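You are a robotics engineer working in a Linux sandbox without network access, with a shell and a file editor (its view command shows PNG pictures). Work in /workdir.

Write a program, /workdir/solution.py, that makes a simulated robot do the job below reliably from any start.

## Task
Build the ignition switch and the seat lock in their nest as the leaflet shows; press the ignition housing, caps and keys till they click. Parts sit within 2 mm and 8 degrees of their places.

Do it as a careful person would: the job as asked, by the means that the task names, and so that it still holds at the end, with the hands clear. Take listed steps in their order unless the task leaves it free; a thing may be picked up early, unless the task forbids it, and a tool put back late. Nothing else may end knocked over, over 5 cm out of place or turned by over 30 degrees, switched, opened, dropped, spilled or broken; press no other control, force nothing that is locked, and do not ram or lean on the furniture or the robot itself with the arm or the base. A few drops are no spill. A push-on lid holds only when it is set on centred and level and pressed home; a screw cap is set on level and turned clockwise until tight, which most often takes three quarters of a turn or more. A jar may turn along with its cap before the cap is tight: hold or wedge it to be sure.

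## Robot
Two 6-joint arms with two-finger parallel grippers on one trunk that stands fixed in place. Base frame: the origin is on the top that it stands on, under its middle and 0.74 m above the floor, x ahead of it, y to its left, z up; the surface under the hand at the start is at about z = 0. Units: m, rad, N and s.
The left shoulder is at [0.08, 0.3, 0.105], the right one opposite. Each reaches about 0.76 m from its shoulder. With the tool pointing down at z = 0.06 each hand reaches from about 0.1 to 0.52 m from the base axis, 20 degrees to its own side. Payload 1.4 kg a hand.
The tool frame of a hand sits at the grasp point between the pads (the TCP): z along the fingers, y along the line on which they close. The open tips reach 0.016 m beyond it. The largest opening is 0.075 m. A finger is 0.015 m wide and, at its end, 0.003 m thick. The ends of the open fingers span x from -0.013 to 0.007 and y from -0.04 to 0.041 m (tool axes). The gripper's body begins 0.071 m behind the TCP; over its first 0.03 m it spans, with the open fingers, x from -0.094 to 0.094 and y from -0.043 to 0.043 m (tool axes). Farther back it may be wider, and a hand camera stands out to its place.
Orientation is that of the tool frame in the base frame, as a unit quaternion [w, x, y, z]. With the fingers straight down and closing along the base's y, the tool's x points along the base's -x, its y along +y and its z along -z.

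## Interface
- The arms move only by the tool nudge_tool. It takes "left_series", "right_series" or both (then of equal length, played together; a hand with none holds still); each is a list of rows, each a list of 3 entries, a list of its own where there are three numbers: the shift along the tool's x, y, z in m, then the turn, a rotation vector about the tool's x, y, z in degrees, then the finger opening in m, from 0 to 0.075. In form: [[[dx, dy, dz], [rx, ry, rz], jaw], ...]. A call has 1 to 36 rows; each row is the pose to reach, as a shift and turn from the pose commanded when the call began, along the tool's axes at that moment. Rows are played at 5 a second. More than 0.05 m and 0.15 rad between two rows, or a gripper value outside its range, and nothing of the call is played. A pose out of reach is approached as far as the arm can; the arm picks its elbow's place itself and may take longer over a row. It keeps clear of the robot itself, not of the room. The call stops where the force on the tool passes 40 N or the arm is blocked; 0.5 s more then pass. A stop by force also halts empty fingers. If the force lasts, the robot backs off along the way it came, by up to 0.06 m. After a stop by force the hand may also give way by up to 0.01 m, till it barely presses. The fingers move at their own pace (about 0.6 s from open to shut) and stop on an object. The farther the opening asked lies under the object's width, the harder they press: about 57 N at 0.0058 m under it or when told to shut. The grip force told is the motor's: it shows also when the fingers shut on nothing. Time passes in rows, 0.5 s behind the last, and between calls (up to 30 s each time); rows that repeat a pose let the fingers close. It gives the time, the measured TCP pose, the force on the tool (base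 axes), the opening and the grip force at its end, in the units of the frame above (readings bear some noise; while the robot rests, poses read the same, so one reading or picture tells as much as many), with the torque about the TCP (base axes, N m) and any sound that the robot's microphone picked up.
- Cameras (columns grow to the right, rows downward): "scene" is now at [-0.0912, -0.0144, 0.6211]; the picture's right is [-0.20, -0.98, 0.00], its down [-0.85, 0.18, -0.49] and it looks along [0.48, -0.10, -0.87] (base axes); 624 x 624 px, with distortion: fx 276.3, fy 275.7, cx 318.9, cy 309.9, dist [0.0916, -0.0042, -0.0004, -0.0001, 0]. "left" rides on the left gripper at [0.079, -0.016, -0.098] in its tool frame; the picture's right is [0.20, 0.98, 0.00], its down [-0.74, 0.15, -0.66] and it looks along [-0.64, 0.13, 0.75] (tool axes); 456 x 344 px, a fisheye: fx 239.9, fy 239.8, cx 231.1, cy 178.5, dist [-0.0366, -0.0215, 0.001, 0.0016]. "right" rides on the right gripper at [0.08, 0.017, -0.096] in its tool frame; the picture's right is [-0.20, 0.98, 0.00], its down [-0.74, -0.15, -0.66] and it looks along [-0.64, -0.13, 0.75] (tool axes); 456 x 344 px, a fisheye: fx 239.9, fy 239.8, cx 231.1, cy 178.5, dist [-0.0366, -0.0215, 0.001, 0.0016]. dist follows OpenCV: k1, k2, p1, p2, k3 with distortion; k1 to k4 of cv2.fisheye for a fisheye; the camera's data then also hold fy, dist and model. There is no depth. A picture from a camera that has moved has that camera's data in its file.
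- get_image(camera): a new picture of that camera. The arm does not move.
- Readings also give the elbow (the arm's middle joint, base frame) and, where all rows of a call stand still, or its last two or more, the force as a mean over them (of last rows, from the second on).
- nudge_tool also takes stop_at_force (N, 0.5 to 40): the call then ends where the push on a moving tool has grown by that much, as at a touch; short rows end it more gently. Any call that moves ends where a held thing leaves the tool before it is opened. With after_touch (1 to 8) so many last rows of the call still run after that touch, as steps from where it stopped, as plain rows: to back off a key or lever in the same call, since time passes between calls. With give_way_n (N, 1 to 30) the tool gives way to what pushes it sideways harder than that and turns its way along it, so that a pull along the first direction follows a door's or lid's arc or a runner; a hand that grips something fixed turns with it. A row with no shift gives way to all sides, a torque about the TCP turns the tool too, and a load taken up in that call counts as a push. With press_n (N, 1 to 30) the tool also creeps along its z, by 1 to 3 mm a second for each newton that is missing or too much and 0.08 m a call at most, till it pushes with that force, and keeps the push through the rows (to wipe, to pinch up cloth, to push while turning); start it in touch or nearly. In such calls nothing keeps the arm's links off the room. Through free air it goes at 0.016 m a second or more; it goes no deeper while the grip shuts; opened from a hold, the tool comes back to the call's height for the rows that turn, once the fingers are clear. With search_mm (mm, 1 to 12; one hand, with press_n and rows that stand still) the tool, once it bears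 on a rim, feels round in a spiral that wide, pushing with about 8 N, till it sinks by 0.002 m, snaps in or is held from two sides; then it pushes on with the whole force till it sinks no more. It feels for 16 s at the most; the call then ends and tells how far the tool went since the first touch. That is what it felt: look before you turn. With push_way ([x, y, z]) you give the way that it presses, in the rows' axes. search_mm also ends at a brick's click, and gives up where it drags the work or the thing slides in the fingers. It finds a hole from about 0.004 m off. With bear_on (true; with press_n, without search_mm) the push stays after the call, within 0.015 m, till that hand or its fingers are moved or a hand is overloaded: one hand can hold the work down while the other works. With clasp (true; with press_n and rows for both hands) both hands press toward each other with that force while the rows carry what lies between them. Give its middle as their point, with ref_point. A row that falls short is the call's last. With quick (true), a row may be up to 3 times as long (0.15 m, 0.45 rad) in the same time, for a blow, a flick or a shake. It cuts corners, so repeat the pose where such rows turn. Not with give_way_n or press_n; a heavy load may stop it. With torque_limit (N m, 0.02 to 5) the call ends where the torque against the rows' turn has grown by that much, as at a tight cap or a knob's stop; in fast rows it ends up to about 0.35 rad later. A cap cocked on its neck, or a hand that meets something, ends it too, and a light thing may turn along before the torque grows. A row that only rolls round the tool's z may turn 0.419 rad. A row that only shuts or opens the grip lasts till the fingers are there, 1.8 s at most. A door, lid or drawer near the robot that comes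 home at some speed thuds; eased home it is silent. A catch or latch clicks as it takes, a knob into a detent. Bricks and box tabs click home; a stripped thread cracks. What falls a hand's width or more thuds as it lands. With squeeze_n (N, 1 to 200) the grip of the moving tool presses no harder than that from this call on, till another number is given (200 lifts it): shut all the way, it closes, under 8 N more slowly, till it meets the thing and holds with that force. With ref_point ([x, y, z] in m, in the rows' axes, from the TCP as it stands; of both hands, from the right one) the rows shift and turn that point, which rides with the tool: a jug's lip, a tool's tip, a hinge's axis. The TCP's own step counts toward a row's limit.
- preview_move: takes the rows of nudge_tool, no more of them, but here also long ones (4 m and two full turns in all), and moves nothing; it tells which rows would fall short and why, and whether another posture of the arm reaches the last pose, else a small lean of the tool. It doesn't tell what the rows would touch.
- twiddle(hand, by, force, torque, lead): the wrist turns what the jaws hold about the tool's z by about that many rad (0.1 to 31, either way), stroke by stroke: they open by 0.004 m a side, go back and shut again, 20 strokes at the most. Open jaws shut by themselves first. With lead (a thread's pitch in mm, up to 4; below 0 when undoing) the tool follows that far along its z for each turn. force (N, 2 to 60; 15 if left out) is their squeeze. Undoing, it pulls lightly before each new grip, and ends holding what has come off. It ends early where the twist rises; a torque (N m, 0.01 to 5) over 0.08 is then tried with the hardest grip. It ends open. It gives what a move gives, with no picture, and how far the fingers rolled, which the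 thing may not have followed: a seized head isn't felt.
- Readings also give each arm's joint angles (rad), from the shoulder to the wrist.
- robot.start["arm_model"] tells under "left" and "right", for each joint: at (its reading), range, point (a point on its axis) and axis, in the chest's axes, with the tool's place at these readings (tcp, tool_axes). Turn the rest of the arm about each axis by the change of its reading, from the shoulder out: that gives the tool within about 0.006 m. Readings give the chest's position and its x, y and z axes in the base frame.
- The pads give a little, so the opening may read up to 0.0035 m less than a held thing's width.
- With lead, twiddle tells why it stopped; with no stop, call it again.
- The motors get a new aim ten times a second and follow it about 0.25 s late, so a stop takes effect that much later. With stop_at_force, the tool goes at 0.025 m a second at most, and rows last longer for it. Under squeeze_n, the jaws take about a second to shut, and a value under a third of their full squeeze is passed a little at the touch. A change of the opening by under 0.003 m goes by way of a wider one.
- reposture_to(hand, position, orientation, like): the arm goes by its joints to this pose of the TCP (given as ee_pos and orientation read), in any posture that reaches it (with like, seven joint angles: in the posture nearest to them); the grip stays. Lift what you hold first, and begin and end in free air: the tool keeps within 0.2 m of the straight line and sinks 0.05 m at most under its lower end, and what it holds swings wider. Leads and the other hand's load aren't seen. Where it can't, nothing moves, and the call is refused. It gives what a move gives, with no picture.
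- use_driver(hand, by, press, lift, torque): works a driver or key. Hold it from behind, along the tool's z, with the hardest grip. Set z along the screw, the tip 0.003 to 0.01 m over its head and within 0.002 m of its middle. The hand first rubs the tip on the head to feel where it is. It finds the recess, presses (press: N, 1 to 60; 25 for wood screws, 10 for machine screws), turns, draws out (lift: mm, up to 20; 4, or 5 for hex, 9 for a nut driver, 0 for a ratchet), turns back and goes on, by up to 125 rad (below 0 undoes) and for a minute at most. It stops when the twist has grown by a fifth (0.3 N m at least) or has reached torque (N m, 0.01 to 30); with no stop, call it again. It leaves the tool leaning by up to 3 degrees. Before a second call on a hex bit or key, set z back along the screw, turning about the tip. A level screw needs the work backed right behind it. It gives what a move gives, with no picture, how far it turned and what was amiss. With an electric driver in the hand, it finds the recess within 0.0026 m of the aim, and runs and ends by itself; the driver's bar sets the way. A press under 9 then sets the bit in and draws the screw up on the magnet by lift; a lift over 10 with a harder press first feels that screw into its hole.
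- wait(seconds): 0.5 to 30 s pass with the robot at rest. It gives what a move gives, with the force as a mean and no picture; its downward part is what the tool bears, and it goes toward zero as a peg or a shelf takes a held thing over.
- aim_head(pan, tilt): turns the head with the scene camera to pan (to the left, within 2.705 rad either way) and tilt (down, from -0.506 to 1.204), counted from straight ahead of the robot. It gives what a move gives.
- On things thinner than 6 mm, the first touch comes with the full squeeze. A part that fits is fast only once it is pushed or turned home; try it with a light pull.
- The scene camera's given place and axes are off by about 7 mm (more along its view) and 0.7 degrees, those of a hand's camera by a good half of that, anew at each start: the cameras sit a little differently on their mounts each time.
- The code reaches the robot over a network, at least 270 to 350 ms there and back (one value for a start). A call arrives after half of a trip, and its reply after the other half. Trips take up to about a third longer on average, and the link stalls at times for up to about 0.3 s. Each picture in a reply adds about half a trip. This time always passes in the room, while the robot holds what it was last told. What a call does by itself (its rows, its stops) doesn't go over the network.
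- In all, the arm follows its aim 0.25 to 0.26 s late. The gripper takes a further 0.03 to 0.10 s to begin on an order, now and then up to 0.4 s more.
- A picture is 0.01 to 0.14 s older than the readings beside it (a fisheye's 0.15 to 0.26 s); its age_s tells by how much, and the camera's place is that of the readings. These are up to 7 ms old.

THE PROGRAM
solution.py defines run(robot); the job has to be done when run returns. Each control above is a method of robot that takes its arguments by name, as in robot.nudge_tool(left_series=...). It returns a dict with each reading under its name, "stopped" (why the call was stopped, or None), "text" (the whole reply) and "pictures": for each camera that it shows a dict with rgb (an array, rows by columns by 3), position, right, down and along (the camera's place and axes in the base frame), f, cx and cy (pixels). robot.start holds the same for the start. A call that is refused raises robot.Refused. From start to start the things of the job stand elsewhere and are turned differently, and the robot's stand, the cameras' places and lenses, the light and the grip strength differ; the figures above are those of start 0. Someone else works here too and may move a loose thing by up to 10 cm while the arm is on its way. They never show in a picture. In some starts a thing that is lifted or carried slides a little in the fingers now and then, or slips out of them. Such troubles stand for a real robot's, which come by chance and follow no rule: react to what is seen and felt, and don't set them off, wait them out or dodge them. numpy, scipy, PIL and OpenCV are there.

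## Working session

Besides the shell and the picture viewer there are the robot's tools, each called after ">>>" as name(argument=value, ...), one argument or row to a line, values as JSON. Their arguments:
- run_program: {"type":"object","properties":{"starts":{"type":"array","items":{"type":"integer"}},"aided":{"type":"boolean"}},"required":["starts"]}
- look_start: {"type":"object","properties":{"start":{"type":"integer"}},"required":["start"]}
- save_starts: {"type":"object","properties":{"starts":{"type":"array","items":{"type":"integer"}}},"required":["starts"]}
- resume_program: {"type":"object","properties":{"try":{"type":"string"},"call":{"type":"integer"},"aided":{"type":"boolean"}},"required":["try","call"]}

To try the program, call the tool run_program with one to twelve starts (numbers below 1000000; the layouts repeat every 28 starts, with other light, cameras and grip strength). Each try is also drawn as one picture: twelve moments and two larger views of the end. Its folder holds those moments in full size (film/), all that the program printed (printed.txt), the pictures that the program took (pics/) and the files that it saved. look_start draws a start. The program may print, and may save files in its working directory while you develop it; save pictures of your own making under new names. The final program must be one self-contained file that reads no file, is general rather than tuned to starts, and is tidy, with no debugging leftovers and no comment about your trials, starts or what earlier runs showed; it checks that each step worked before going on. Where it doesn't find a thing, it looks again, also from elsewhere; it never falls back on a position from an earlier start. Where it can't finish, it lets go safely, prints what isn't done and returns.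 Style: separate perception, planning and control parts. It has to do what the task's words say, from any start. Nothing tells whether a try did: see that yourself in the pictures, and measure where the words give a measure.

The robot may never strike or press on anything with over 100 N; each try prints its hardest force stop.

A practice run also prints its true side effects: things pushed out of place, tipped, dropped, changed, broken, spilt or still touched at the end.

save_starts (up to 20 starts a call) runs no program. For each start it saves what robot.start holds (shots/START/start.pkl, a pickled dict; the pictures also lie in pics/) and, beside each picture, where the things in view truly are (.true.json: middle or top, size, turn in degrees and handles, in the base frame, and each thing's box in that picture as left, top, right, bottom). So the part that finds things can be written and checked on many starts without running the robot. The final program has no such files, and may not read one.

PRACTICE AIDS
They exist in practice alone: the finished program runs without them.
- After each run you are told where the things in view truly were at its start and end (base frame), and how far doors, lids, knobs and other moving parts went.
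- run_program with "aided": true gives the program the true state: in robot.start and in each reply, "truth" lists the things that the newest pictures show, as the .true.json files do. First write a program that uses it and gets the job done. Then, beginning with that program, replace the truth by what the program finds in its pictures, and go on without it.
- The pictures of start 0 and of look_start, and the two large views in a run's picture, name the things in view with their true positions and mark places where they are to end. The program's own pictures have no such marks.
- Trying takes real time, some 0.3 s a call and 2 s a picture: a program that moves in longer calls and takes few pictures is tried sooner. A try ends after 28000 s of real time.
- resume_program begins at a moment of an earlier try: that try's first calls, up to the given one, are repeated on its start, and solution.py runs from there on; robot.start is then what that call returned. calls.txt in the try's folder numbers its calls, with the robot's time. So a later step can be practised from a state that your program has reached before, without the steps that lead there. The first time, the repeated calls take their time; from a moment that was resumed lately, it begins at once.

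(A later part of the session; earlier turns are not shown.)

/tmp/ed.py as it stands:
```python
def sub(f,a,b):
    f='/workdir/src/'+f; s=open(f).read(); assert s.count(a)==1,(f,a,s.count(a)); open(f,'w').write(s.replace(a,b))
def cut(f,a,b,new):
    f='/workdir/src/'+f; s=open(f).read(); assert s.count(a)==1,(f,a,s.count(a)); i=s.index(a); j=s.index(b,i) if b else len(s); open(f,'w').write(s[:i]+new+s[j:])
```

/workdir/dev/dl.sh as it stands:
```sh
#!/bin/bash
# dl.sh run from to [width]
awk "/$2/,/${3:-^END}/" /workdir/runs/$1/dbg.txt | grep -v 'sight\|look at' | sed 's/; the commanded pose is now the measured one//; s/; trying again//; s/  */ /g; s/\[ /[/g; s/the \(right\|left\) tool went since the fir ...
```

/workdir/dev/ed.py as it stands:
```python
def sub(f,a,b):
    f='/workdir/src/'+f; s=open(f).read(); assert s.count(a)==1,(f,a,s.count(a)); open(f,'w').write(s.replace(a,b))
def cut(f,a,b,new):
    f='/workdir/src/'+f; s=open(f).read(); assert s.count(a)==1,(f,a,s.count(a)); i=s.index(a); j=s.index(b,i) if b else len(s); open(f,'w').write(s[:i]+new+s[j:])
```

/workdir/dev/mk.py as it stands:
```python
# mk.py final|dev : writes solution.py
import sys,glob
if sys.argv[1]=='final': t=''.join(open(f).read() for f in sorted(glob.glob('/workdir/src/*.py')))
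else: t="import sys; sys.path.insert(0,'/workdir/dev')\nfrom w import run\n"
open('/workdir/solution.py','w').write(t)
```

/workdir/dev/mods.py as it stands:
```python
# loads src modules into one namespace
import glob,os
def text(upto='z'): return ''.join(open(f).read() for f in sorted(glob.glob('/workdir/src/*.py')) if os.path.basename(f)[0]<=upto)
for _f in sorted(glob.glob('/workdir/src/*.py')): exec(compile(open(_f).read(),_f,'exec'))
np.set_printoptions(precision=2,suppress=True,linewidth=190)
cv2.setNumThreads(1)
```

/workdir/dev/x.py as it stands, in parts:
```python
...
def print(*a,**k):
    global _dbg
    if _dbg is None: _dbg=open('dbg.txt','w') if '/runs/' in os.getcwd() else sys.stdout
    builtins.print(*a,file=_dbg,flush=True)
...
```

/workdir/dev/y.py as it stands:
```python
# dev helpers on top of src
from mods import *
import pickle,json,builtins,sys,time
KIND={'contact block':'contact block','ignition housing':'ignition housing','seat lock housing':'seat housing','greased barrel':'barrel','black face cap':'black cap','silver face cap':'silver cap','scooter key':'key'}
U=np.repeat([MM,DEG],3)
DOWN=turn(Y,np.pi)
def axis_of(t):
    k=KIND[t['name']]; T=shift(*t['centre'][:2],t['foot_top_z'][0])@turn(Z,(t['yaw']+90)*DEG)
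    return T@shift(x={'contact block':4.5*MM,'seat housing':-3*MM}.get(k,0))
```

>>> run_program(
  starts=[3000,3001,3002,3003,3004,3005,3006,3007,3008,3009,3010,3011],
  aided=false,
)

```text
start 3000: the program ran to its end; ended at 464 s after 246 calls; force stops 0; side effects: none; picture: runs/053_start3000/film.png
truly, at the start (base frame, m): contact block middle [0.227, 0.129, 0.01], turned 43.0 degrees; seat lock housing middle [0.356, 0.103, 0.015], turned -157.0 degrees; greased barrel middle [0.134, -0.07, 0.017], turned 54.0 degrees; greased barrel middle [0.397, 0.216, 0.017], turned -166.0 degrees; ignition housing middle [0.285, 0.32, 0.015], turned -119.0 degrees; black face cap middle [0.343, -0.206, 0.008], turned 158.0 degrees; silver face cap middle [0.135, -0.009, 0.008], turned 30.0 degrees; scooter key middle [0.333, -0.281, 0.031], turned -90.0 degrees; scooter key middle [0.333, -0.323, 0.031], turned -90.0 degrees; stock carton middle [0.65, 0.43, 0.045], turned -84.0 degrees; leaflet middle [0.56, -0.016, 0.133], turned -96.0 degrees; stock carton middle [0.66, -0.52, 0.045], turned -94.0 degrees
truly, at the end (base frame, m): contact block middle [0.293, -0.02, 0.016], turned -90.0 degrees; seat lock housing middle [0.301, -0.094, 0.021], turned -90.0 degrees; greased barrel middle [0.298, -0.019, 0.04], turned 86.0 degrees; greased barrel middle [0.298, -0.094, 0.026], turned -89.0 degrees; ignition housing middle [0.298, -0.02, 0.035], turned 90.0 degrees; black face cap middle [0.298, -0.02, 0.051], turned -172.0 degrees; silver face cap middle [0.298, -0.094, 0.037], turned 45.0 degrees; scooter key middle [0.297, -0.019, 0.056], turned -90.0 degrees; scooter key middle [0.297, -0.094, 0.042], turned -90.0 degrees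; stock carton middle [0.65, 0.43, 0.045], turned -84.0 degrees

start 3001: the program ran to its end; ended at 434 s after 230 calls; force stops 0; side effects: none; picture: runs/053_start3001/film.png
truly, at the start (base frame, m): contact block middle [0.378, -0.264, 0.01], turned -165.0 degrees; seat lock housing middle [0.174, -0.127, 0.015], turned 11.0 degrees; greased barrel middle [0.354, 0.017, 0.017], turned 121.0 degrees; greased barrel middle [0.432, 0.209, 0.017], turned 61.0 degrees; ignition housing middle [0.092, -0.066, 0.015], turned 175.0 degrees; black face cap middle [0.14, 0.038, 0.008], turned 42.0 degrees; silver face cap middle [0.398, -0.066, 0.008], turned -31.0 degrees; scooter key middle [0.333, -0.331, 0.031], turned -90.0 degrees; scooter key middle [0.333, -0.373, 0.031], turned -90.0 degrees; leaflet middle [0.597, -0.167, 0.133], turned -94.0 degrees; stock carton middle [0.65, 0.38, 0.045], turned -84.0 degrees; stock carton middle [0.66, -0.57, 0.045], turned -94.0 degrees
truly, at the end (base frame, m): contact block middle [0.293, -0.07, 0.016], turned -90.0 degrees; seat lock housing middle [0.301, -0.144, 0.021], turned -91.0 degrees; greased barrel middle [0.298, -0.07, 0.04], turned 91.0 degrees; greased barrel middle [0.298, -0.144, 0.026], turned 89.0 degrees; ignition housing middle [0.298, -0.07, 0.035], turned -90.0 degrees; black face cap middle [0.298, -0.07, 0.051], turned -93.0 degrees; silver face cap middle [0.298, -0.144, 0.037], turned -46.0 degrees; scooter key middle [0.297, -0.07, 0.056], turned -90.0 degrees; scooter key middle [0.297, -0.144, 0.042], turned -91.0 degrees; stock carton middle [0.65, 0.38, 0.045], turned -84.0 degrees

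start 3002: the program ran to its end; ended at 485 s after 245 calls; force stops 0; side effects: none; picture: runs/053_start3002/film.png
truly, at the start (base frame, m): contact block middle [0.134, 0.078, 0.01], turned -177.0 degrees; seat lock housing middle [0.255, -0.213, 0.015], turned -14.0 degrees; greased barrel middle [0.376, 0.14, 0.017], turned -4.0 degrees; greased barrel middle [0.41, 0.043, 0.017], turned -101.0 degrees; ignition housing middle [0.238, 0.136, 0.015], turned 95.0 degrees; black face cap middle [0.348, -0.076, 0.008], turned 16.0 degrees; silver face cap middle [0.418, -0.048, 0.008], turned -149.0 degrees; scooter key middle [0.333, -0.181, 0.031], turned -90.0 degrees; scooter key middle [0.333, -0.223, 0.031], turned -90.0 degrees; leaflet middle [0.57, 0.113, 0.133], turned -95.0 degrees; stock carton middle [0.66, -0.42, 0.045], turned -94.0 degrees; stock carton middle [0.65, 0.53, 0.045], turned -84.0 degrees
truly, at the end (base frame, m): contact block middle [0.294, 0.08, 0.016], turned -91.0 degrees; seat lock housing middle [0.301, 0.006, 0.021], turned -90.0 degrees; greased barrel middle [0.298, 0.006, 0.026], turned -92.0 degrees; ignition housing middle [0.298, 0.08, 0.035], turned 91.0 degrees; black face cap middle [0.298, 0.08, 0.051], turned 106.0 degrees; silver face cap middle [0.298, 0.006, 0.037], turned -179.0 degrees; scooter key middle [0.297, 0.006, 0.042], turned -90.0 degrees; scooter key middle [0.299, 0.08, 0.056], turned 90.0 degrees; stock carton middle [0.66, -0.42, 0.045], turned -94.0 degrees

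start 3003: the program ran to its end; ended at 494 s after 244 calls; force stops 0; side effects: none; picture: runs/053_start3003/film.png
truly, at the start (base frame, m): contact block middle [0.468, 0.202, 0.01], turned 67.0 degrees; seat lock housing middle [0.319, -0.384, 0.015], turned -35.0 degrees; greased barrel middle [0.11, 0.031, 0.017], turned -136.0 degrees; greased barrel middle [0.34, 0.102, 0.017], turned -65.0 degrees; ignition housing middle [0.375, -0.183, 0.015], turned 54.0 degrees; black face cap middle [0.19, 0.292, 0.008], turned 78.0 degrees; silver face cap middle [0.189, 0.024, 0.008], turned 155.0 degrees; scooter key middle [0.333, -0.281, 0.031], turned -90.0 degrees; scooter key middle [0.333, -0.323, 0.031], turned -90.0 degrees; leaflet middle [0.54, -0.118, 0.133], turned -85.0 degrees; stock carton middle [0.65, 0.43, 0.045], turned -84.0 degrees; stock carton middle [0.66, -0.52, 0.045], turned -94.0 degrees
truly, at the end (base frame, m): contact block middle [0.293, -0.02, 0.016], turned -90.0 degrees; seat lock housing middle [0.301, -0.094, 0.021], turned -90.0 degrees; greased barrel middle [0.297, -0.094, 0.026], turned -87.0 degrees; greased barrel middle [0.298, -0.019, 0.04], turned -92.0 degrees; ignition housing middle [0.298, -0.02, 0.035], turned -90.0 degrees; black face cap middle [0.298, -0.02, 0.051], turned 49.0 degrees; silver face cap middle [0.298, -0.094, 0.037], turned 126.0 degrees; scooter key middle [0.297, -0.019, 0.056], turned -90.0 degrees; scooter key middle [0.297, -0.094, 0.042], turned -90.0 degrees; stock carton middle [0.65, 0.43, 0.045], turned -84.0 degrees

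start 3004: the program ran to its end; ended at 453 s after 221 calls; force stops 0; side effects: none; picture: runs/053_start3004/film.png
truly, at the start (base frame, m): contact block middle [0.241, 0.25, 0.01], turned -54.0 degrees; seat lock housing middle [0.386, -0.083, 0.015], turned 118.0 degrees; greased barrel middle [0.175, 0.099, 0.017], turned -24.0 degrees; greased barrel middle [0.179, 0.01, 0.017], turned -87.0 degrees; ignition housing middle [0.405, 0.064, 0.015], turned -44.0 degrees; black face cap middle [0.419, 0.18, 0.008], turned 178.0 degrees; silver face cap middle [0.357, 0.183, 0.008], turned -6.0 degrees; scooter key middle [0.333, -0.181, 0.031], turned -90.0 degrees; scooter key middle [0.333, -0.223, 0.031], turned -90.0 degrees; stock carton middle [0.66, -0.42, 0.045], turned -94.0 degrees; leaflet middle [0.603, 0.045, 0.133], turned -93.0 degrees; stock carton middle [0.65, 0.53, 0.045], turned -84.0 degrees
truly, at the end (base frame, m): contact block middle [0.294, 0.08, 0.016], turned -88.0 degrees; seat lock housing middle [0.301, 0.006, 0.021], turned -90.0 degrees; greased barrel middle [0.298, 0.08, 0.04], turned -90.0 degrees; ignition housing middle [0.298, 0.08, 0.035], turned -91.0 degrees; black face cap middle [0.298, 0.08, 0.051], turned 148.0 degrees; silver face cap middle [0.298, 0.006, 0.037], turned -36.0 degrees; scooter key middle [0.299, 0.007, 0.042], turned -91.0 degrees; scooter key middle [0.299, 0.08, 0.056], turned 90.0 degrees; stock carton middle [0.66, -0.42, 0.045], turned -94.0 degrees

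start 3005: the program ran to its end; ended at 456 s after 233 calls; force stops 0; side effects: none; picture: runs/053_start3005/film.png
truly, at the start (base frame, m): contact block middle [0.453, 0.252, 0.01], turned 166.0 degrees; seat lock housing middle [0.165, 0.203, 0.015], turned 93.0 degrees; greased barrel middle [0.409, 0.116, 0.017], turned 126.0 degrees; greased barrel middle [0.35, 0.168, 0.017], turned -167.0 degrees; ignition housing middle [0.197, 0.074, 0.015], turned -143.0 degrees; black face cap middle [0.168, -0.01, 0.008], turned 40.0 degrees; silver face cap middle [0.287, -0.147, 0.008], turned -174.0 degrees; scooter key middle [0.333, -0.231, 0.031], turned -90.0 degrees; scooter key middle [0.333, -0.273, 0.031], turned -90.0 degrees; stock carton middle [0.65, 0.48, 0.045], turned -84.0 degrees; stock carton middle [0.66, -0.47, 0.045], turned -94.0 degrees; leaflet middle [0.616, 0.001, 0.133], turned -90.0 degrees
truly, at the end (base frame, m): contact block middle [0.293, 0.03, 0.016], turned -91.0 degrees; seat lock housing middle [0.301, -0.044, 0.021], turned -90.0 degrees; greased barrel middle [0.298, 0.03, 0.04], turned 90.0 degrees; greased barrel middle [0.298, -0.043, 0.026], turned 89.0 degrees; ignition housing middle [0.298, 0.03, 0.035], turned -89.0 degrees; black face cap middle [0.298, 0.03, 0.051], turned 26.0 degrees; silver face cap middle [0.298, -0.044, 0.037], turned -114.0 degrees; scooter key middle [0.297, -0.043, 0.042], turned -91.0 degrees; scooter key middle [0.298, 0.03, 0.056], turned -91.0 degrees

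start 3006: the program ran to its end; ended at 449 s after 224 calls; force stops 0; side effects: none; picture: runs/053_start3006/film.png
truly, at the start (base frame, m): contact block middle [0.369, 0.202, 0.01], turned 85.0 degrees; seat lock housing middle [0.388, 0.05, 0.015], turned -3.0 degrees; greased barrel middle [0.126, 0.18, 0.017], turned -44.0 degrees; greased barrel middle [0.309, 0.287, 0.017], turned -84.0 degrees; ignition housing middle [0.152, 0.102, 0.015], turned -28.0 degrees; black face cap middle [0.361, -0.102, 0.008], turned -148.0 degrees; silver face cap middle [0.149, 0.034, 0.008], turned -36.0 degrees; scooter key middle [0.333, -0.181, 0.031], turned -90.0 degrees; scooter key middle [0.333, -0.223, 0.031], turned -90.0 degrees; leaflet middle [0.572, -0.05, 0.133], turned -90.0 degrees; stock carton middle [0.66, -0.42, 0.045], turned -94.0 degrees; stock carton middle [0.65, 0.53, 0.045], turned -84.0 degrees
truly, at the end (base frame, m): contact block middle [0.294, 0.08, 0.016], turned -89.0 degrees; seat lock housing middle [0.301, 0.006, 0.021], turned -90.0 degrees; greased barrel middle [0.298, 0.006, 0.026], turned -92.0 degrees; greased barrel middle [0.298, 0.08, 0.04], turned -91.0 degrees; ignition housing middle [0.298, 0.08, 0.035], turned -92.0 degrees; black face cap middle [0.298, 0.08, 0.051], turned 122.0 degrees; silver face cap middle [0.298, 0.006, 0.037], turned -66.0 degrees; scooter key middle [0.298, 0.006, 0.042], turned -91.0 degrees; scooter key middle [0.299, 0.08, 0.056], turned 89.0 degrees; stock carton middle [0.66, -0.42, 0.045], turned -94.0 degrees; leaflet middle [0.572, -0.05, 0.133], turned -90.0 degrees

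start 3007: the program ran to its end; ended at 477 s after 235 calls; force stops 0; side effects: none; picture: runs/053_start3007/film.png
truly, at the start (base frame, m): contact block middle [0.177, 0.214, 0.01], turned 159.0 degrees; seat lock housing middle [0.194, 0.022, 0.015], turned 166.0 degrees; greased barrel middle [0.158, 0.098, 0.017], turned 159.0 degrees; greased barrel middle [0.434, -0.172, 0.017], turned -162.0 degrees; ignition housing middle [0.273, -0.204, 0.015], turned 179.0 degrees; black face cap middle [0.177, -0.075, 0.008], turned 92.0 degrees; silver face cap middle [0.133, -0.045, 0.008], turned 2.0 degrees; scooter key middle [0.333, -0.281, 0.031], turned -90.0 degrees; scooter key middle [0.333, -0.323, 0.031], turned -90.0 degrees; stock carton middle [0.65, 0.43, 0.045], turned -84.0 degrees; leaflet middle [0.569, 0.014, 0.133], turned -86.0 degrees; stock carton middle [0.66, -0.52, 0.045], turned -94.0 degrees
truly, at the end (base frame, m): contact block middle [0.293, -0.02, 0.016], turned -90.0 degrees; seat lock housing middle [0.301, -0.094, 0.021], turned -90.0 degrees; greased barrel middle [0.298, -0.02, 0.04], turned 92.0 degrees; greased barrel middle [0.298, -0.093, 0.026], turned 86.0 degrees; ignition housing middle [0.298, -0.02, 0.035], turned -91.0 degrees; black face cap middle [0.298, -0.02, 0.051], turned 78.0 degrees; silver face cap middle [0.298, -0.094, 0.037], turned 3.0 degrees; scooter key middle [0.297, -0.02, 0.056], turned -91.0 degrees; scooter key middle [0.297, -0.093, 0.042], turned -91.0 degrees; stock carton middle [0.65, 0.43, 0.045], turned -84.0 degrees

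start 3008: the program ran to its end; ended at 631 s after 303 calls; force stops 0; side effects: none; picture: runs/053_start3008/film.png
truly, at the start (base frame, m): contact block middle [0.375, 0.131, 0.01], turned 23.0 degrees; seat lock housing middle [0.325, -0.094, 0.015], turned 77.0 degrees; greased barrel middle [0.239, 0.157, 0.017], turned 16.0 degrees; greased barrel middle [0.186, -0.007, 0.017], turned -149.0 degrees; ignition housing middle [0.304, 0.356, 0.015], turned 20.0 degrees; black face cap middle [0.39, 0.053, 0.008], turned -100.0 degrees; silver face cap middle [0.276, -0.164, 0.008], turned -76.0 degrees; scooter key middle [0.283, -0.231, 0.031], turned -90.0 degrees; scooter key middle [0.283, -0.273, 0.031], turned -90.0 degrees; stock carton middle [0.6, 0.48, 0.045], turned -84.0 degrees; stock carton middle [0.61, -0.47, 0.045], turned -94.0 degrees; leaflet middle [0.558, 0.031, 0.133], turned -95.0 degrees
truly, at the end (base frame, m): contact block middle [0.243, 0.03, 0.016], turned -89.0 degrees; seat lock housing middle [0.251, -0.044, 0.021], turned -90.0 degrees; greased barrel middle [0.248, -0.044, 0.026], turned -93.0 degrees; ignition housing middle [0.248, 0.03, 0.035], turned -89.0 degrees; black face cap middle [0.248, 0.03, 0.051], turned -85.0 degrees; silver face cap middle [0.248, -0.044, 0.037], turned -77.0 degrees; scooter key middle [0.247, -0.044, 0.042], turned -90.0 degrees; scooter key middle [0.248, 0.031, 0.056], turned -91.0 degrees; stock carton middle [0.6, 0.48, 0.045], turned -84.0 degrees; stock carton middle [0.61, -0.47, 0.045], turned -94.0 degrees
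seat lock housing: stopped in row 16 (right hand): the held thing left the tool; the commanded pose is now the measured one; trying again

start 3009: the program ran to its end; ended at 462 s after 225 calls; force stops 0; side effects: none; picture: runs/053_start3009/film.png
truly, at the start (base frame, m): contact block middle [0.439, 0.029, 0.01], turned 44.0 degrees; seat lock housing middle [0.232, -0.314, 0.015], turned 122.0 degrees; greased barrel middle [0.368, 0.034, 0.017], turned 66.0 degrees; greased barrel middle [0.443, 0.364, 0.017], turned 175.0 degrees; ignition housing middle [0.235, -0.166, 0.015], turned -45.0 degrees; black face cap middle [0.305, 0.171, 0.008], turned -94.0 degrees; silver face cap middle [0.196, 0.099, 0.008], turned 15.0 degrees; scooter key middle [0.333, -0.231, 0.031], turned -90.0 degrees; scooter key middle [0.333, -0.273, 0.031], turned -90.0 degrees; stock carton middle [0.65, 0.48, 0.045], turned -84.0 degrees; stock carton middle [0.66, -0.47, 0.045], turned -94.0 degrees; leaflet middle [0.603, 0.037, 0.133], turned -90.0 degrees
truly, at the end (base frame, m): contact block middle [0.294, 0.03, 0.016], turned -90.0 degrees; seat lock housing middle [0.301, -0.044, 0.021], turned -90.0 degrees; greased barrel middle [0.298, -0.044, 0.026], turned 88.0 degrees; ignition housing middle [0.298, 0.03, 0.035], turned -89.0 degrees; black face cap middle [0.298, 0.03, 0.051], turned -5.0 degrees; silver face cap middle [0.298, -0.044, 0.037], turned -15.0 degrees; scooter key middle [0.298, -0.044, 0.042], turned -91.0 degrees; scooter key middle [0.298, 0.03, 0.056], turned -91.0 degrees

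start 3010: the program ran to its end; ended at 829 s after 387 calls; force stops 0; side effects: none; picture: runs/053_start3010/film.png
truly, at the start (base frame, m): contact block middle [0.169, 0.018, 0.01], turned -46.0 degrees; seat lock housing middle [0.333, 0.245, 0.015], turned -136.0 degrees; greased barrel middle [0.397, 0.467, 0.017], turned -2.0 degrees; greased barrel middle [0.208, 0.263, 0.017], turned 176.0 degrees; ignition housing middle [0.289, 0.366, 0.015], turned -63.0 degrees; black face cap middle [0.413, 0.134, 0.008], turned 164.0 degrees; silver face cap middle [0.212, -0.168, 0.008], turned -20.0 degrees; scooter key middle [0.333, -0.131, 0.031], turned -90.0 degrees; scooter key middle [0.333, -0.173, 0.031], turned -90.0 degrees; leaflet middle [0.557, 0.164, 0.133], turned -94.0 degrees; stock carton middle [0.66, -0.37, 0.045], turned -94.0 degrees; stock carton middle [0.65, 0.58, 0.045], turned -84.0 degrees
truly, at the end (base frame, m): contact block middle [0.294, 0.13, 0.016], turned -91.0 degrees; seat lock housing middle [0.301, 0.056, 0.021], turned -88.0 degrees; greased barrel middle [0.298, 0.13, 0.04], turned -85.0 degrees; greased barrel middle [0.298, 0.056, 0.026], turned 86.0 degrees; ignition housing middle [0.298, 0.13, 0.035], turned -90.0 degrees; black face cap middle [0.298, 0.13, 0.051], turned -121.0 degrees; silver face cap middle [0.298, 0.056, 0.037], turned -51.0 degrees; scooter key middle [0.299, 0.13, 0.056], turned -90.0 degrees; scooter key middle [0.297, 0.056, 0.042], turned -90.0 degrees; stock carton middle [0.66, -0.37, 0.045], turned -94.0 degrees
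seat lock housing: the seat lock housing does not go home; trying again
seat lock housing: the seat lock housing does not go home; trying again
seat lock housing: the seat lock housing does not go home; trying again
seat lock housing: the seat lock housing does not go home; trying again
seat lock housing: the part has slipped out; trying again
stopped in row 1 (left hand): the held thing left the tool; the commanded pose is now the measured one; trying again
ignition barrel: the grip on the barrel has the wrong width; trying again

start 3011: the program ran to its end; ended at 541 s after 267 calls; force stops 0; side effects: none; picture: runs/053_start3011/film.png
truly, at the start (base frame, m): contact block middle [0.317, -0.049, 0.01], turned 39.0 degrees; seat lock housing middle [0.14, -0.134, 0.015], turned -146.0 degrees; greased barrel middle [0.154, 0.188, 0.017], turned 136.0 degrees; greased barrel middle [0.375, 0.289, 0.017], turned -38.0 degrees; ignition housing middle [0.397, 0.207, 0.015], turned -137.0 degrees; black face cap middle [0.162, 0.05, 0.008], turned 154.0 degrees; silver face cap middle [0.367, 0.02, 0.008], turned -152.0 degrees; scooter key middle [0.283, -0.231, 0.031], turned -90.0 degrees; scooter key middle [0.283, -0.273, 0.031], turned -90.0 degrees; leaflet middle [0.507, -0.12, 0.133], turned -89.0 degrees; stock carton middle [0.6, 0.48, 0.045], turned -84.0 degrees; stock carton middle [0.61, -0.47, 0.045], turned -94.0 degrees
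truly, at the end (base frame, m): contact block middle [0.243, 0.03, 0.016], turned -89.0 degrees; seat lock housing middle [0.251, -0.044, 0.021], turned -90.0 degrees; greased barrel middle [0.248, 0.03, 0.04], turned -92.0 degrees; ignition housing middle [0.248, 0.03, 0.035], turned 90.0 degrees; black face cap middle [0.248, 0.03, 0.051], turned 139.0 degrees; silver face cap middle [0.248, -0.044, 0.037], turned -121.0 degrees; scooter key middle [0.248, -0.044, 0.042], turned -91.0 degrees; scooter key middle [0.248, 0.03, 0.056], turned -91.0 degrees; stock carton middle [0.61, -0.47, 0.045], turned -94.0 degrees; stock carton middle [0.6, 0.48, 0.045], turned -84.0 degrees; leaflet middle [0.507, -0.12, 0.133], turned -89.0 degrees
ignition housing: stopped in row 8 (left hand): the held thing left the tool; the commanded pose is now the measured one; trying again
ignition housing: the part has slipped out; trying again
stopped in row 1 (left hand): the held thing left the tool; the commanded pose is now the measured one; trying again
ignition housing: the part has slipped out; trying again
stopped in row 1 (left hand): the held thing left the tool; the commanded pose is now the measured one; trying again
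```

View /workdir/runs/053_start3010/film.png

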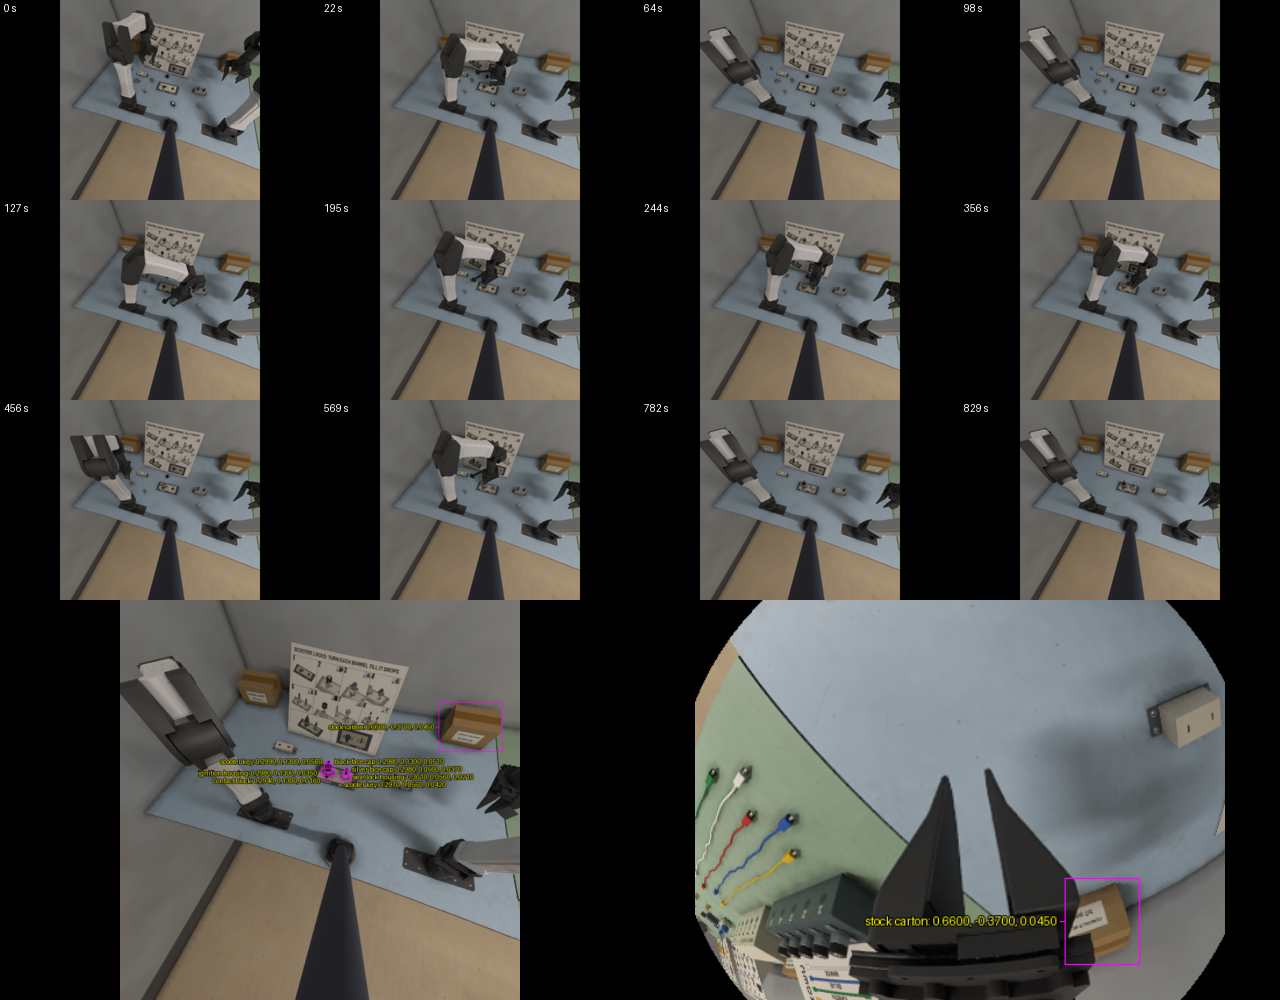

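View /workdir/runs/053_start3011/film.png

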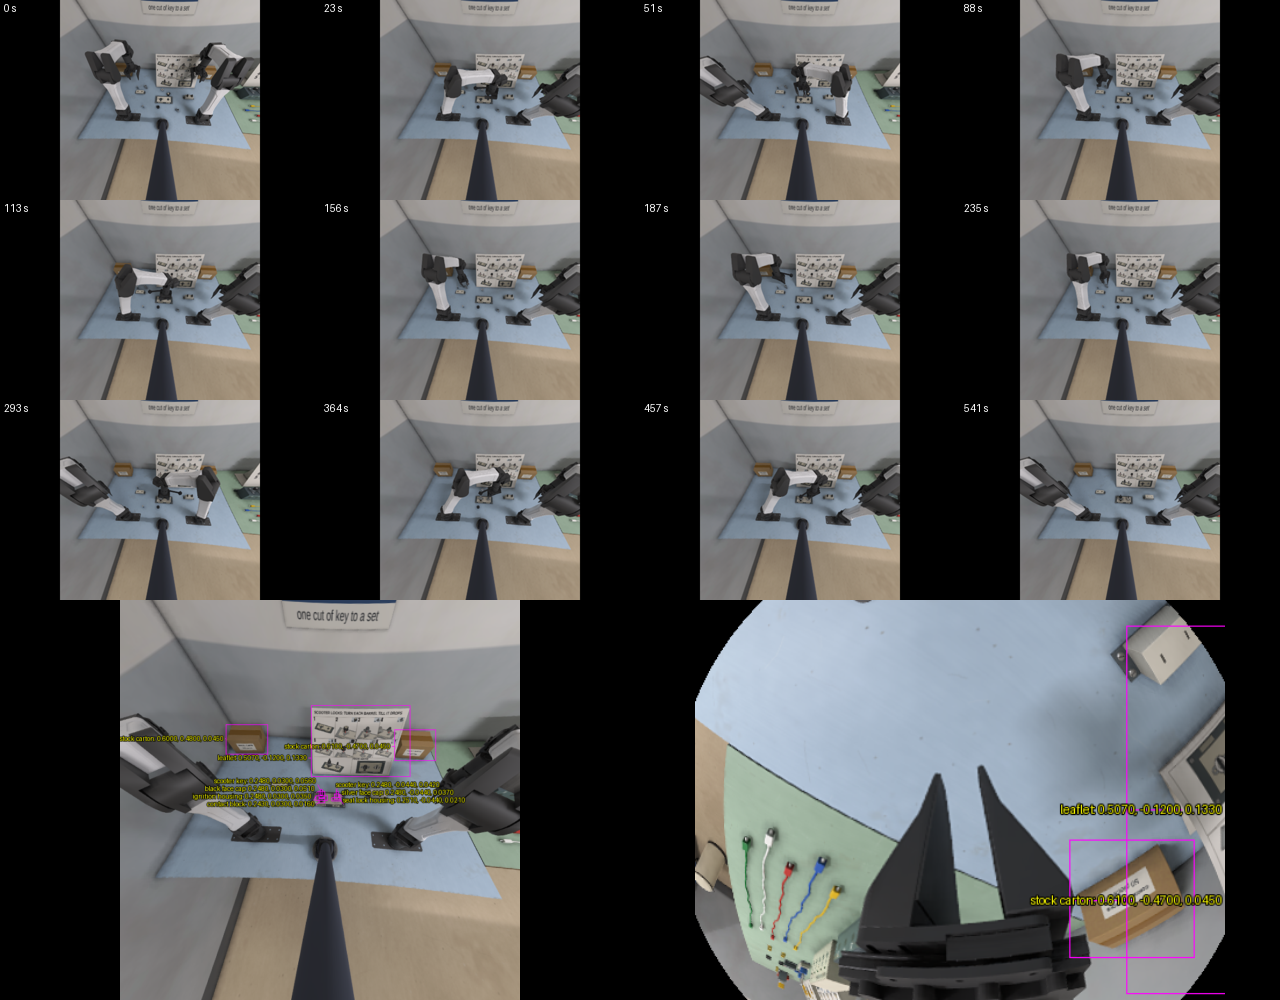

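```bash
cd /workdir; ls runs/053_start3010 runs/053_start3010/film; for r in runs/053_*; do echo "$r clicks: $(grep -ci click $r/calls.txt) thud: $(grep -ci thud $r/calls.txt)"; done; sed -n 60,70p runs/053_start3010/calls.txt | cut -c1-200
```

```text
runs/053_start3010:
calls.txt
film
film.png
pics
printed.txt
solution.py

runs/053_start3010/film:
00_0s.png
01_22s.png
02_64s.png
03_98s.png
04_127s.png
05_195s.png
06_244s.png
07_356s.png
08_456s.png
09_569s.png
10_782s.png
11_829s.png
runs/053_start3000 clicks: 0 thud: 0
runs/053_start3001 clicks: 0 thud: 0
runs/053_start3002 clicks: 0 thud: 0
runs/053_start3003 clicks: 0 thud: 0
runs/053_start3004 clicks: 0 thud: 0
runs/053_start3005 clicks: 0 thud: 0
runs/053_start3006 clicks: 0 thud: 0
runs/053_start3007 clicks: 0 thud: 0
runs/053_start3008 clicks: 0 thud: 0
runs/053_start3009 clicks: 0 thud: 0
runs/053_start3010 clicks: 0 thud: 0
runs/053_start3011 clicks: 0 thud: 0
60 168.2 s nudge_tool
61 170.2 s nudge_tool
62 170.7 s get_image
63 175.1 s nudge_tool
64 175.5 s get_image
65 178.1 s nudge_tool
66 180.0 s nudge_tool
67 181.9 s nudge_tool
68 182.3 s get_image
69 184.6 s nudge_tool
70 186.3 s nudge_tool
```

```bash
cd /workdir && ls runs/053_start3010/pics | grep png | tr '\n' ' ' | cut -c1-2500; echo; awk '$1>=84 && $1<=190' runs/053_start3010/calls.txt | awk '{printf "%s:%d:%s ", $1,$2,substr($4,1,3)}'
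```

```text
000_left.png 000_right.png 000_scene.png 004_scene.png 007_left.png 009_left.png 012_left.png 014_left.png 017_left.png 022_right.png 024_right.png 027_right.png 029_right.png 032_right.png 036_left.png 039_left.png 041_left.png 046_right.png 051_left.png 055_right.png 059_left.png 063_left.png 066_left.png 070_left.png 075_left.png 082_left.png 085_left.png 089_left.png 093_left.png 096_left.png 101_left.png 108_left.png 112_left.png 116_left.png 119_left.png 123_left.png 127_left.png 132_left.png 134_left.png 141_left.png 145_left.png 149_left.png 156_left.png 160_left.png 166_left.png 168_left.png 171_left.png 175_left.png 178_left.png 181_left.png 183_left.png 191_left.png 195_left.png 199_left.png 206_left.png 210_left.png 216_left.png 218_left.png 222_left.png 225_left.png 228_left.png 235_left.png 237_left.png 239_left.png 244_left.png 247_left.png 250_left.png 254_left.png 259_left.png 263_left.png 265_left.png 269_left.png 272_left.png 276_left.png 280_left.png 284_left.png 289_left.png 291_left.png 295_left.png 301_left.png 303_left.png 305_left.png 307_left.png 311_left.png 314_left.png 317_left.png 321_left.png 324_left.png 330_left.png 332_left.png 335_left.png 338_left.png 341_left.png 345_left.png 353_right.png 357_right.png 360_right.png 363_right.png 365_right.png 370_right.png 374_right.png 381_left.png 386_left.png 389_left.png 392_left.png 395_left.png 399_left.png 402_left.png 411_right.png 414_right.png 417_right.png 420_right.png 424_right.png 428_right.png 

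84:210:get 85:212:nud 86:214:nud 87:216:nud 88:216:get 89:218:nud 90:220:nud 91:220:get 92:222:nud 93:226:nud 94:226:get 95:229:nud 96:231:nud 97:231:get 98:234:nud 99:236:nud 100:238:nud 101:238:get 102:240:nud 103:242:nud 104:244:nud 105:244:get 106:247:nud 107:247:get 108:249:nud 109:266:nud 110:267:rep 111:269:nud 112:271:nud 113:271:get 114:274:nud 115:275:nud 116:277:nud 117:278:get 118:280:nud 119:282:nud 120:282:get 121:284:nud 122:302:nud 123:303:rep 124:305:nud 125:309:nud 126:309:get 127:312:nud 128:313:nud 129:315:nud 130:316:get 131:317:nud 132:319:nud 133:321:nud 134:322:nud 135:323:get 136:328:nud 137:329:get 138:332:nud 139:334:nud 140:335:get 141:337:nud 142:338:nud 143:339:get 144:341:nud 145:345:nud 146:346:get 147:348:nud 148:350:nud 149:351:get 150:353:nud 151:354:get 152:356:nud 153:373:nud 154:374:rep 155:376:nud 156:378:nud 157:378:get 158:380:nud 159:382:nud 160:384:nud 161:385:get 162:387:nud 163:389:nud 164:391:nud 165:391:get 166:393:nud 167:411:nud 168:412:rep 169:414:nud 170:419:nud 171:419:get 172:421:nud 173:423:nud 174:425:nud 175:425:get 176:427:nud 177:429:nud 178:431:nud 179:432:nud 180:433:get 181:437:nud 182:437:get 183:441:nud 184:443:nud 185:445:nud 186:445:get 187:447:nud 188:449:nud 189:450:get 190:452:nud 
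```

```bash
cd /workdir && python - <<'E'
import cv2, numpy as np
n=[101,108,112,116,119,127,134,141,149,156,160,168,171,183,191,199,206,210,216,218]
ims=[]
for i in n:
    im=cv2.imread(f'runs/053_start3010/pics/{i:03d}_left.png')[100:280,140:340]
    im=cv2.resize(im,None,fx=1.4,fy=1.4,interpolation=cv2.INTER_CUBIC)
    cv2.putText(im,str(i),(5,18),0,0.6,(0,255,255),2); ims.append(im)
cv2.imwrite('/tmp/m.png',np.vstack([np.hstack(ims[i:i+5]) for i in range(0,20,5)]))
E
```

```text
(no output)
```

View /tmp/m.png

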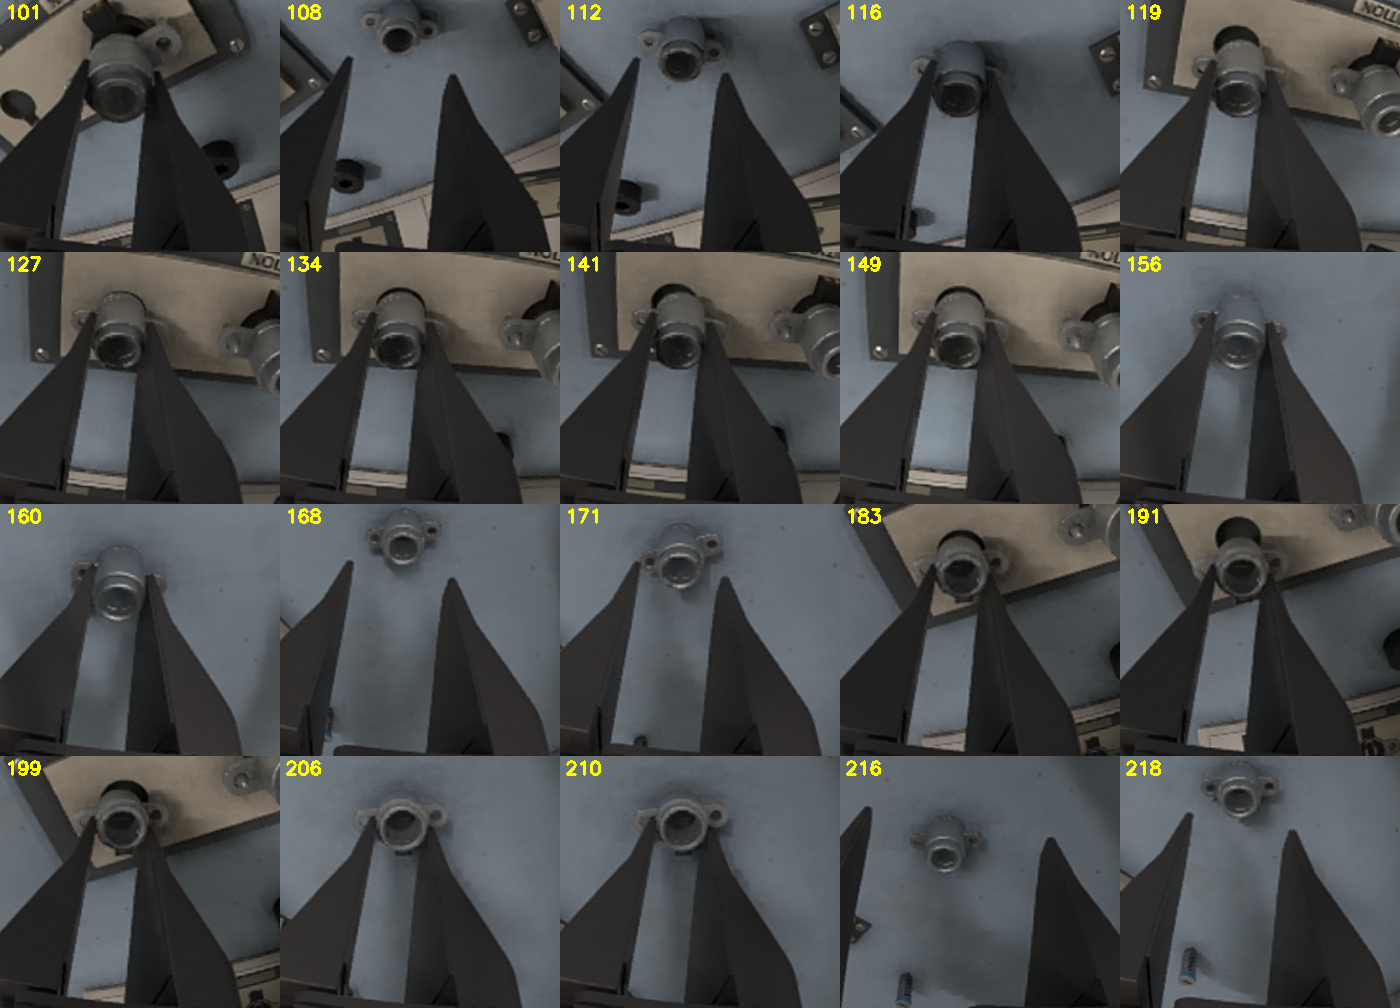

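```bash
cd /workdir && OMP_NUM_THREADS=1 python dev/mk.py dev && cat solution.py | head -20
```

```text
import sys; sys.path.insert(0,'/workdir/dev')
from w import run
```

>>> run_program(
  starts=[3010],
  aided=true,
)

```text
start 3010: the program ran to its end; ended at 499 s after 248 calls; force stops 0; side effects: none; picture: runs/054_start3010/film.png
truly, at the start (base frame, m): contact block middle [0.169, 0.018, 0.01], turned -46.0 degrees; seat lock housing middle [0.333, 0.245, 0.015], turned -136.0 degrees; greased barrel middle [0.397, 0.467, 0.017], turned -2.0 degrees; greased barrel middle [0.208, 0.263, 0.017], turned 176.0 degrees; ignition housing middle [0.289, 0.366, 0.015], turned -63.0 degrees; black face cap middle [0.413, 0.134, 0.008], turned 164.0 degrees; silver face cap middle [0.212, -0.168, 0.008], turned -20.0 degrees; scooter key middle [0.333, -0.131, 0.031], turned -90.0 degrees; scooter key middle [0.333, -0.173, 0.031], turned -90.0 degrees; leaflet middle [0.557, 0.164, 0.133], turned -94.0 degrees; stock carton middle [0.66, -0.37, 0.045], turned -94.0 degrees; stock carton middle [0.65, 0.58, 0.045], turned -84.0 degrees
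truly, at the end (base frame, m): contact block middle [0.294, 0.13, 0.016], turned -90.0 degrees; seat lock housing middle [0.301, 0.056, 0.021], turned -90.0 degrees; greased barrel middle [0.298, 0.13, 0.04], turned -89.0 degrees; greased barrel middle [0.298, 0.056, 0.026], turned 89.0 degrees; ignition housing middle [0.298, 0.13, 0.035], turned -89.0 degrees; black face cap middle [0.298, 0.13, 0.051], turned -132.0 degrees; silver face cap middle [0.298, 0.056, 0.037], turned -50.0 degrees; scooter key middle [0.299, 0.13, 0.056], turned -89.0 degrees; scooter key middle [0.299, 0.056, 0.042], turned -91.0 degrees; stock carton middle [0.66, -0.37, 0.045], turned -94.0 degrees
```

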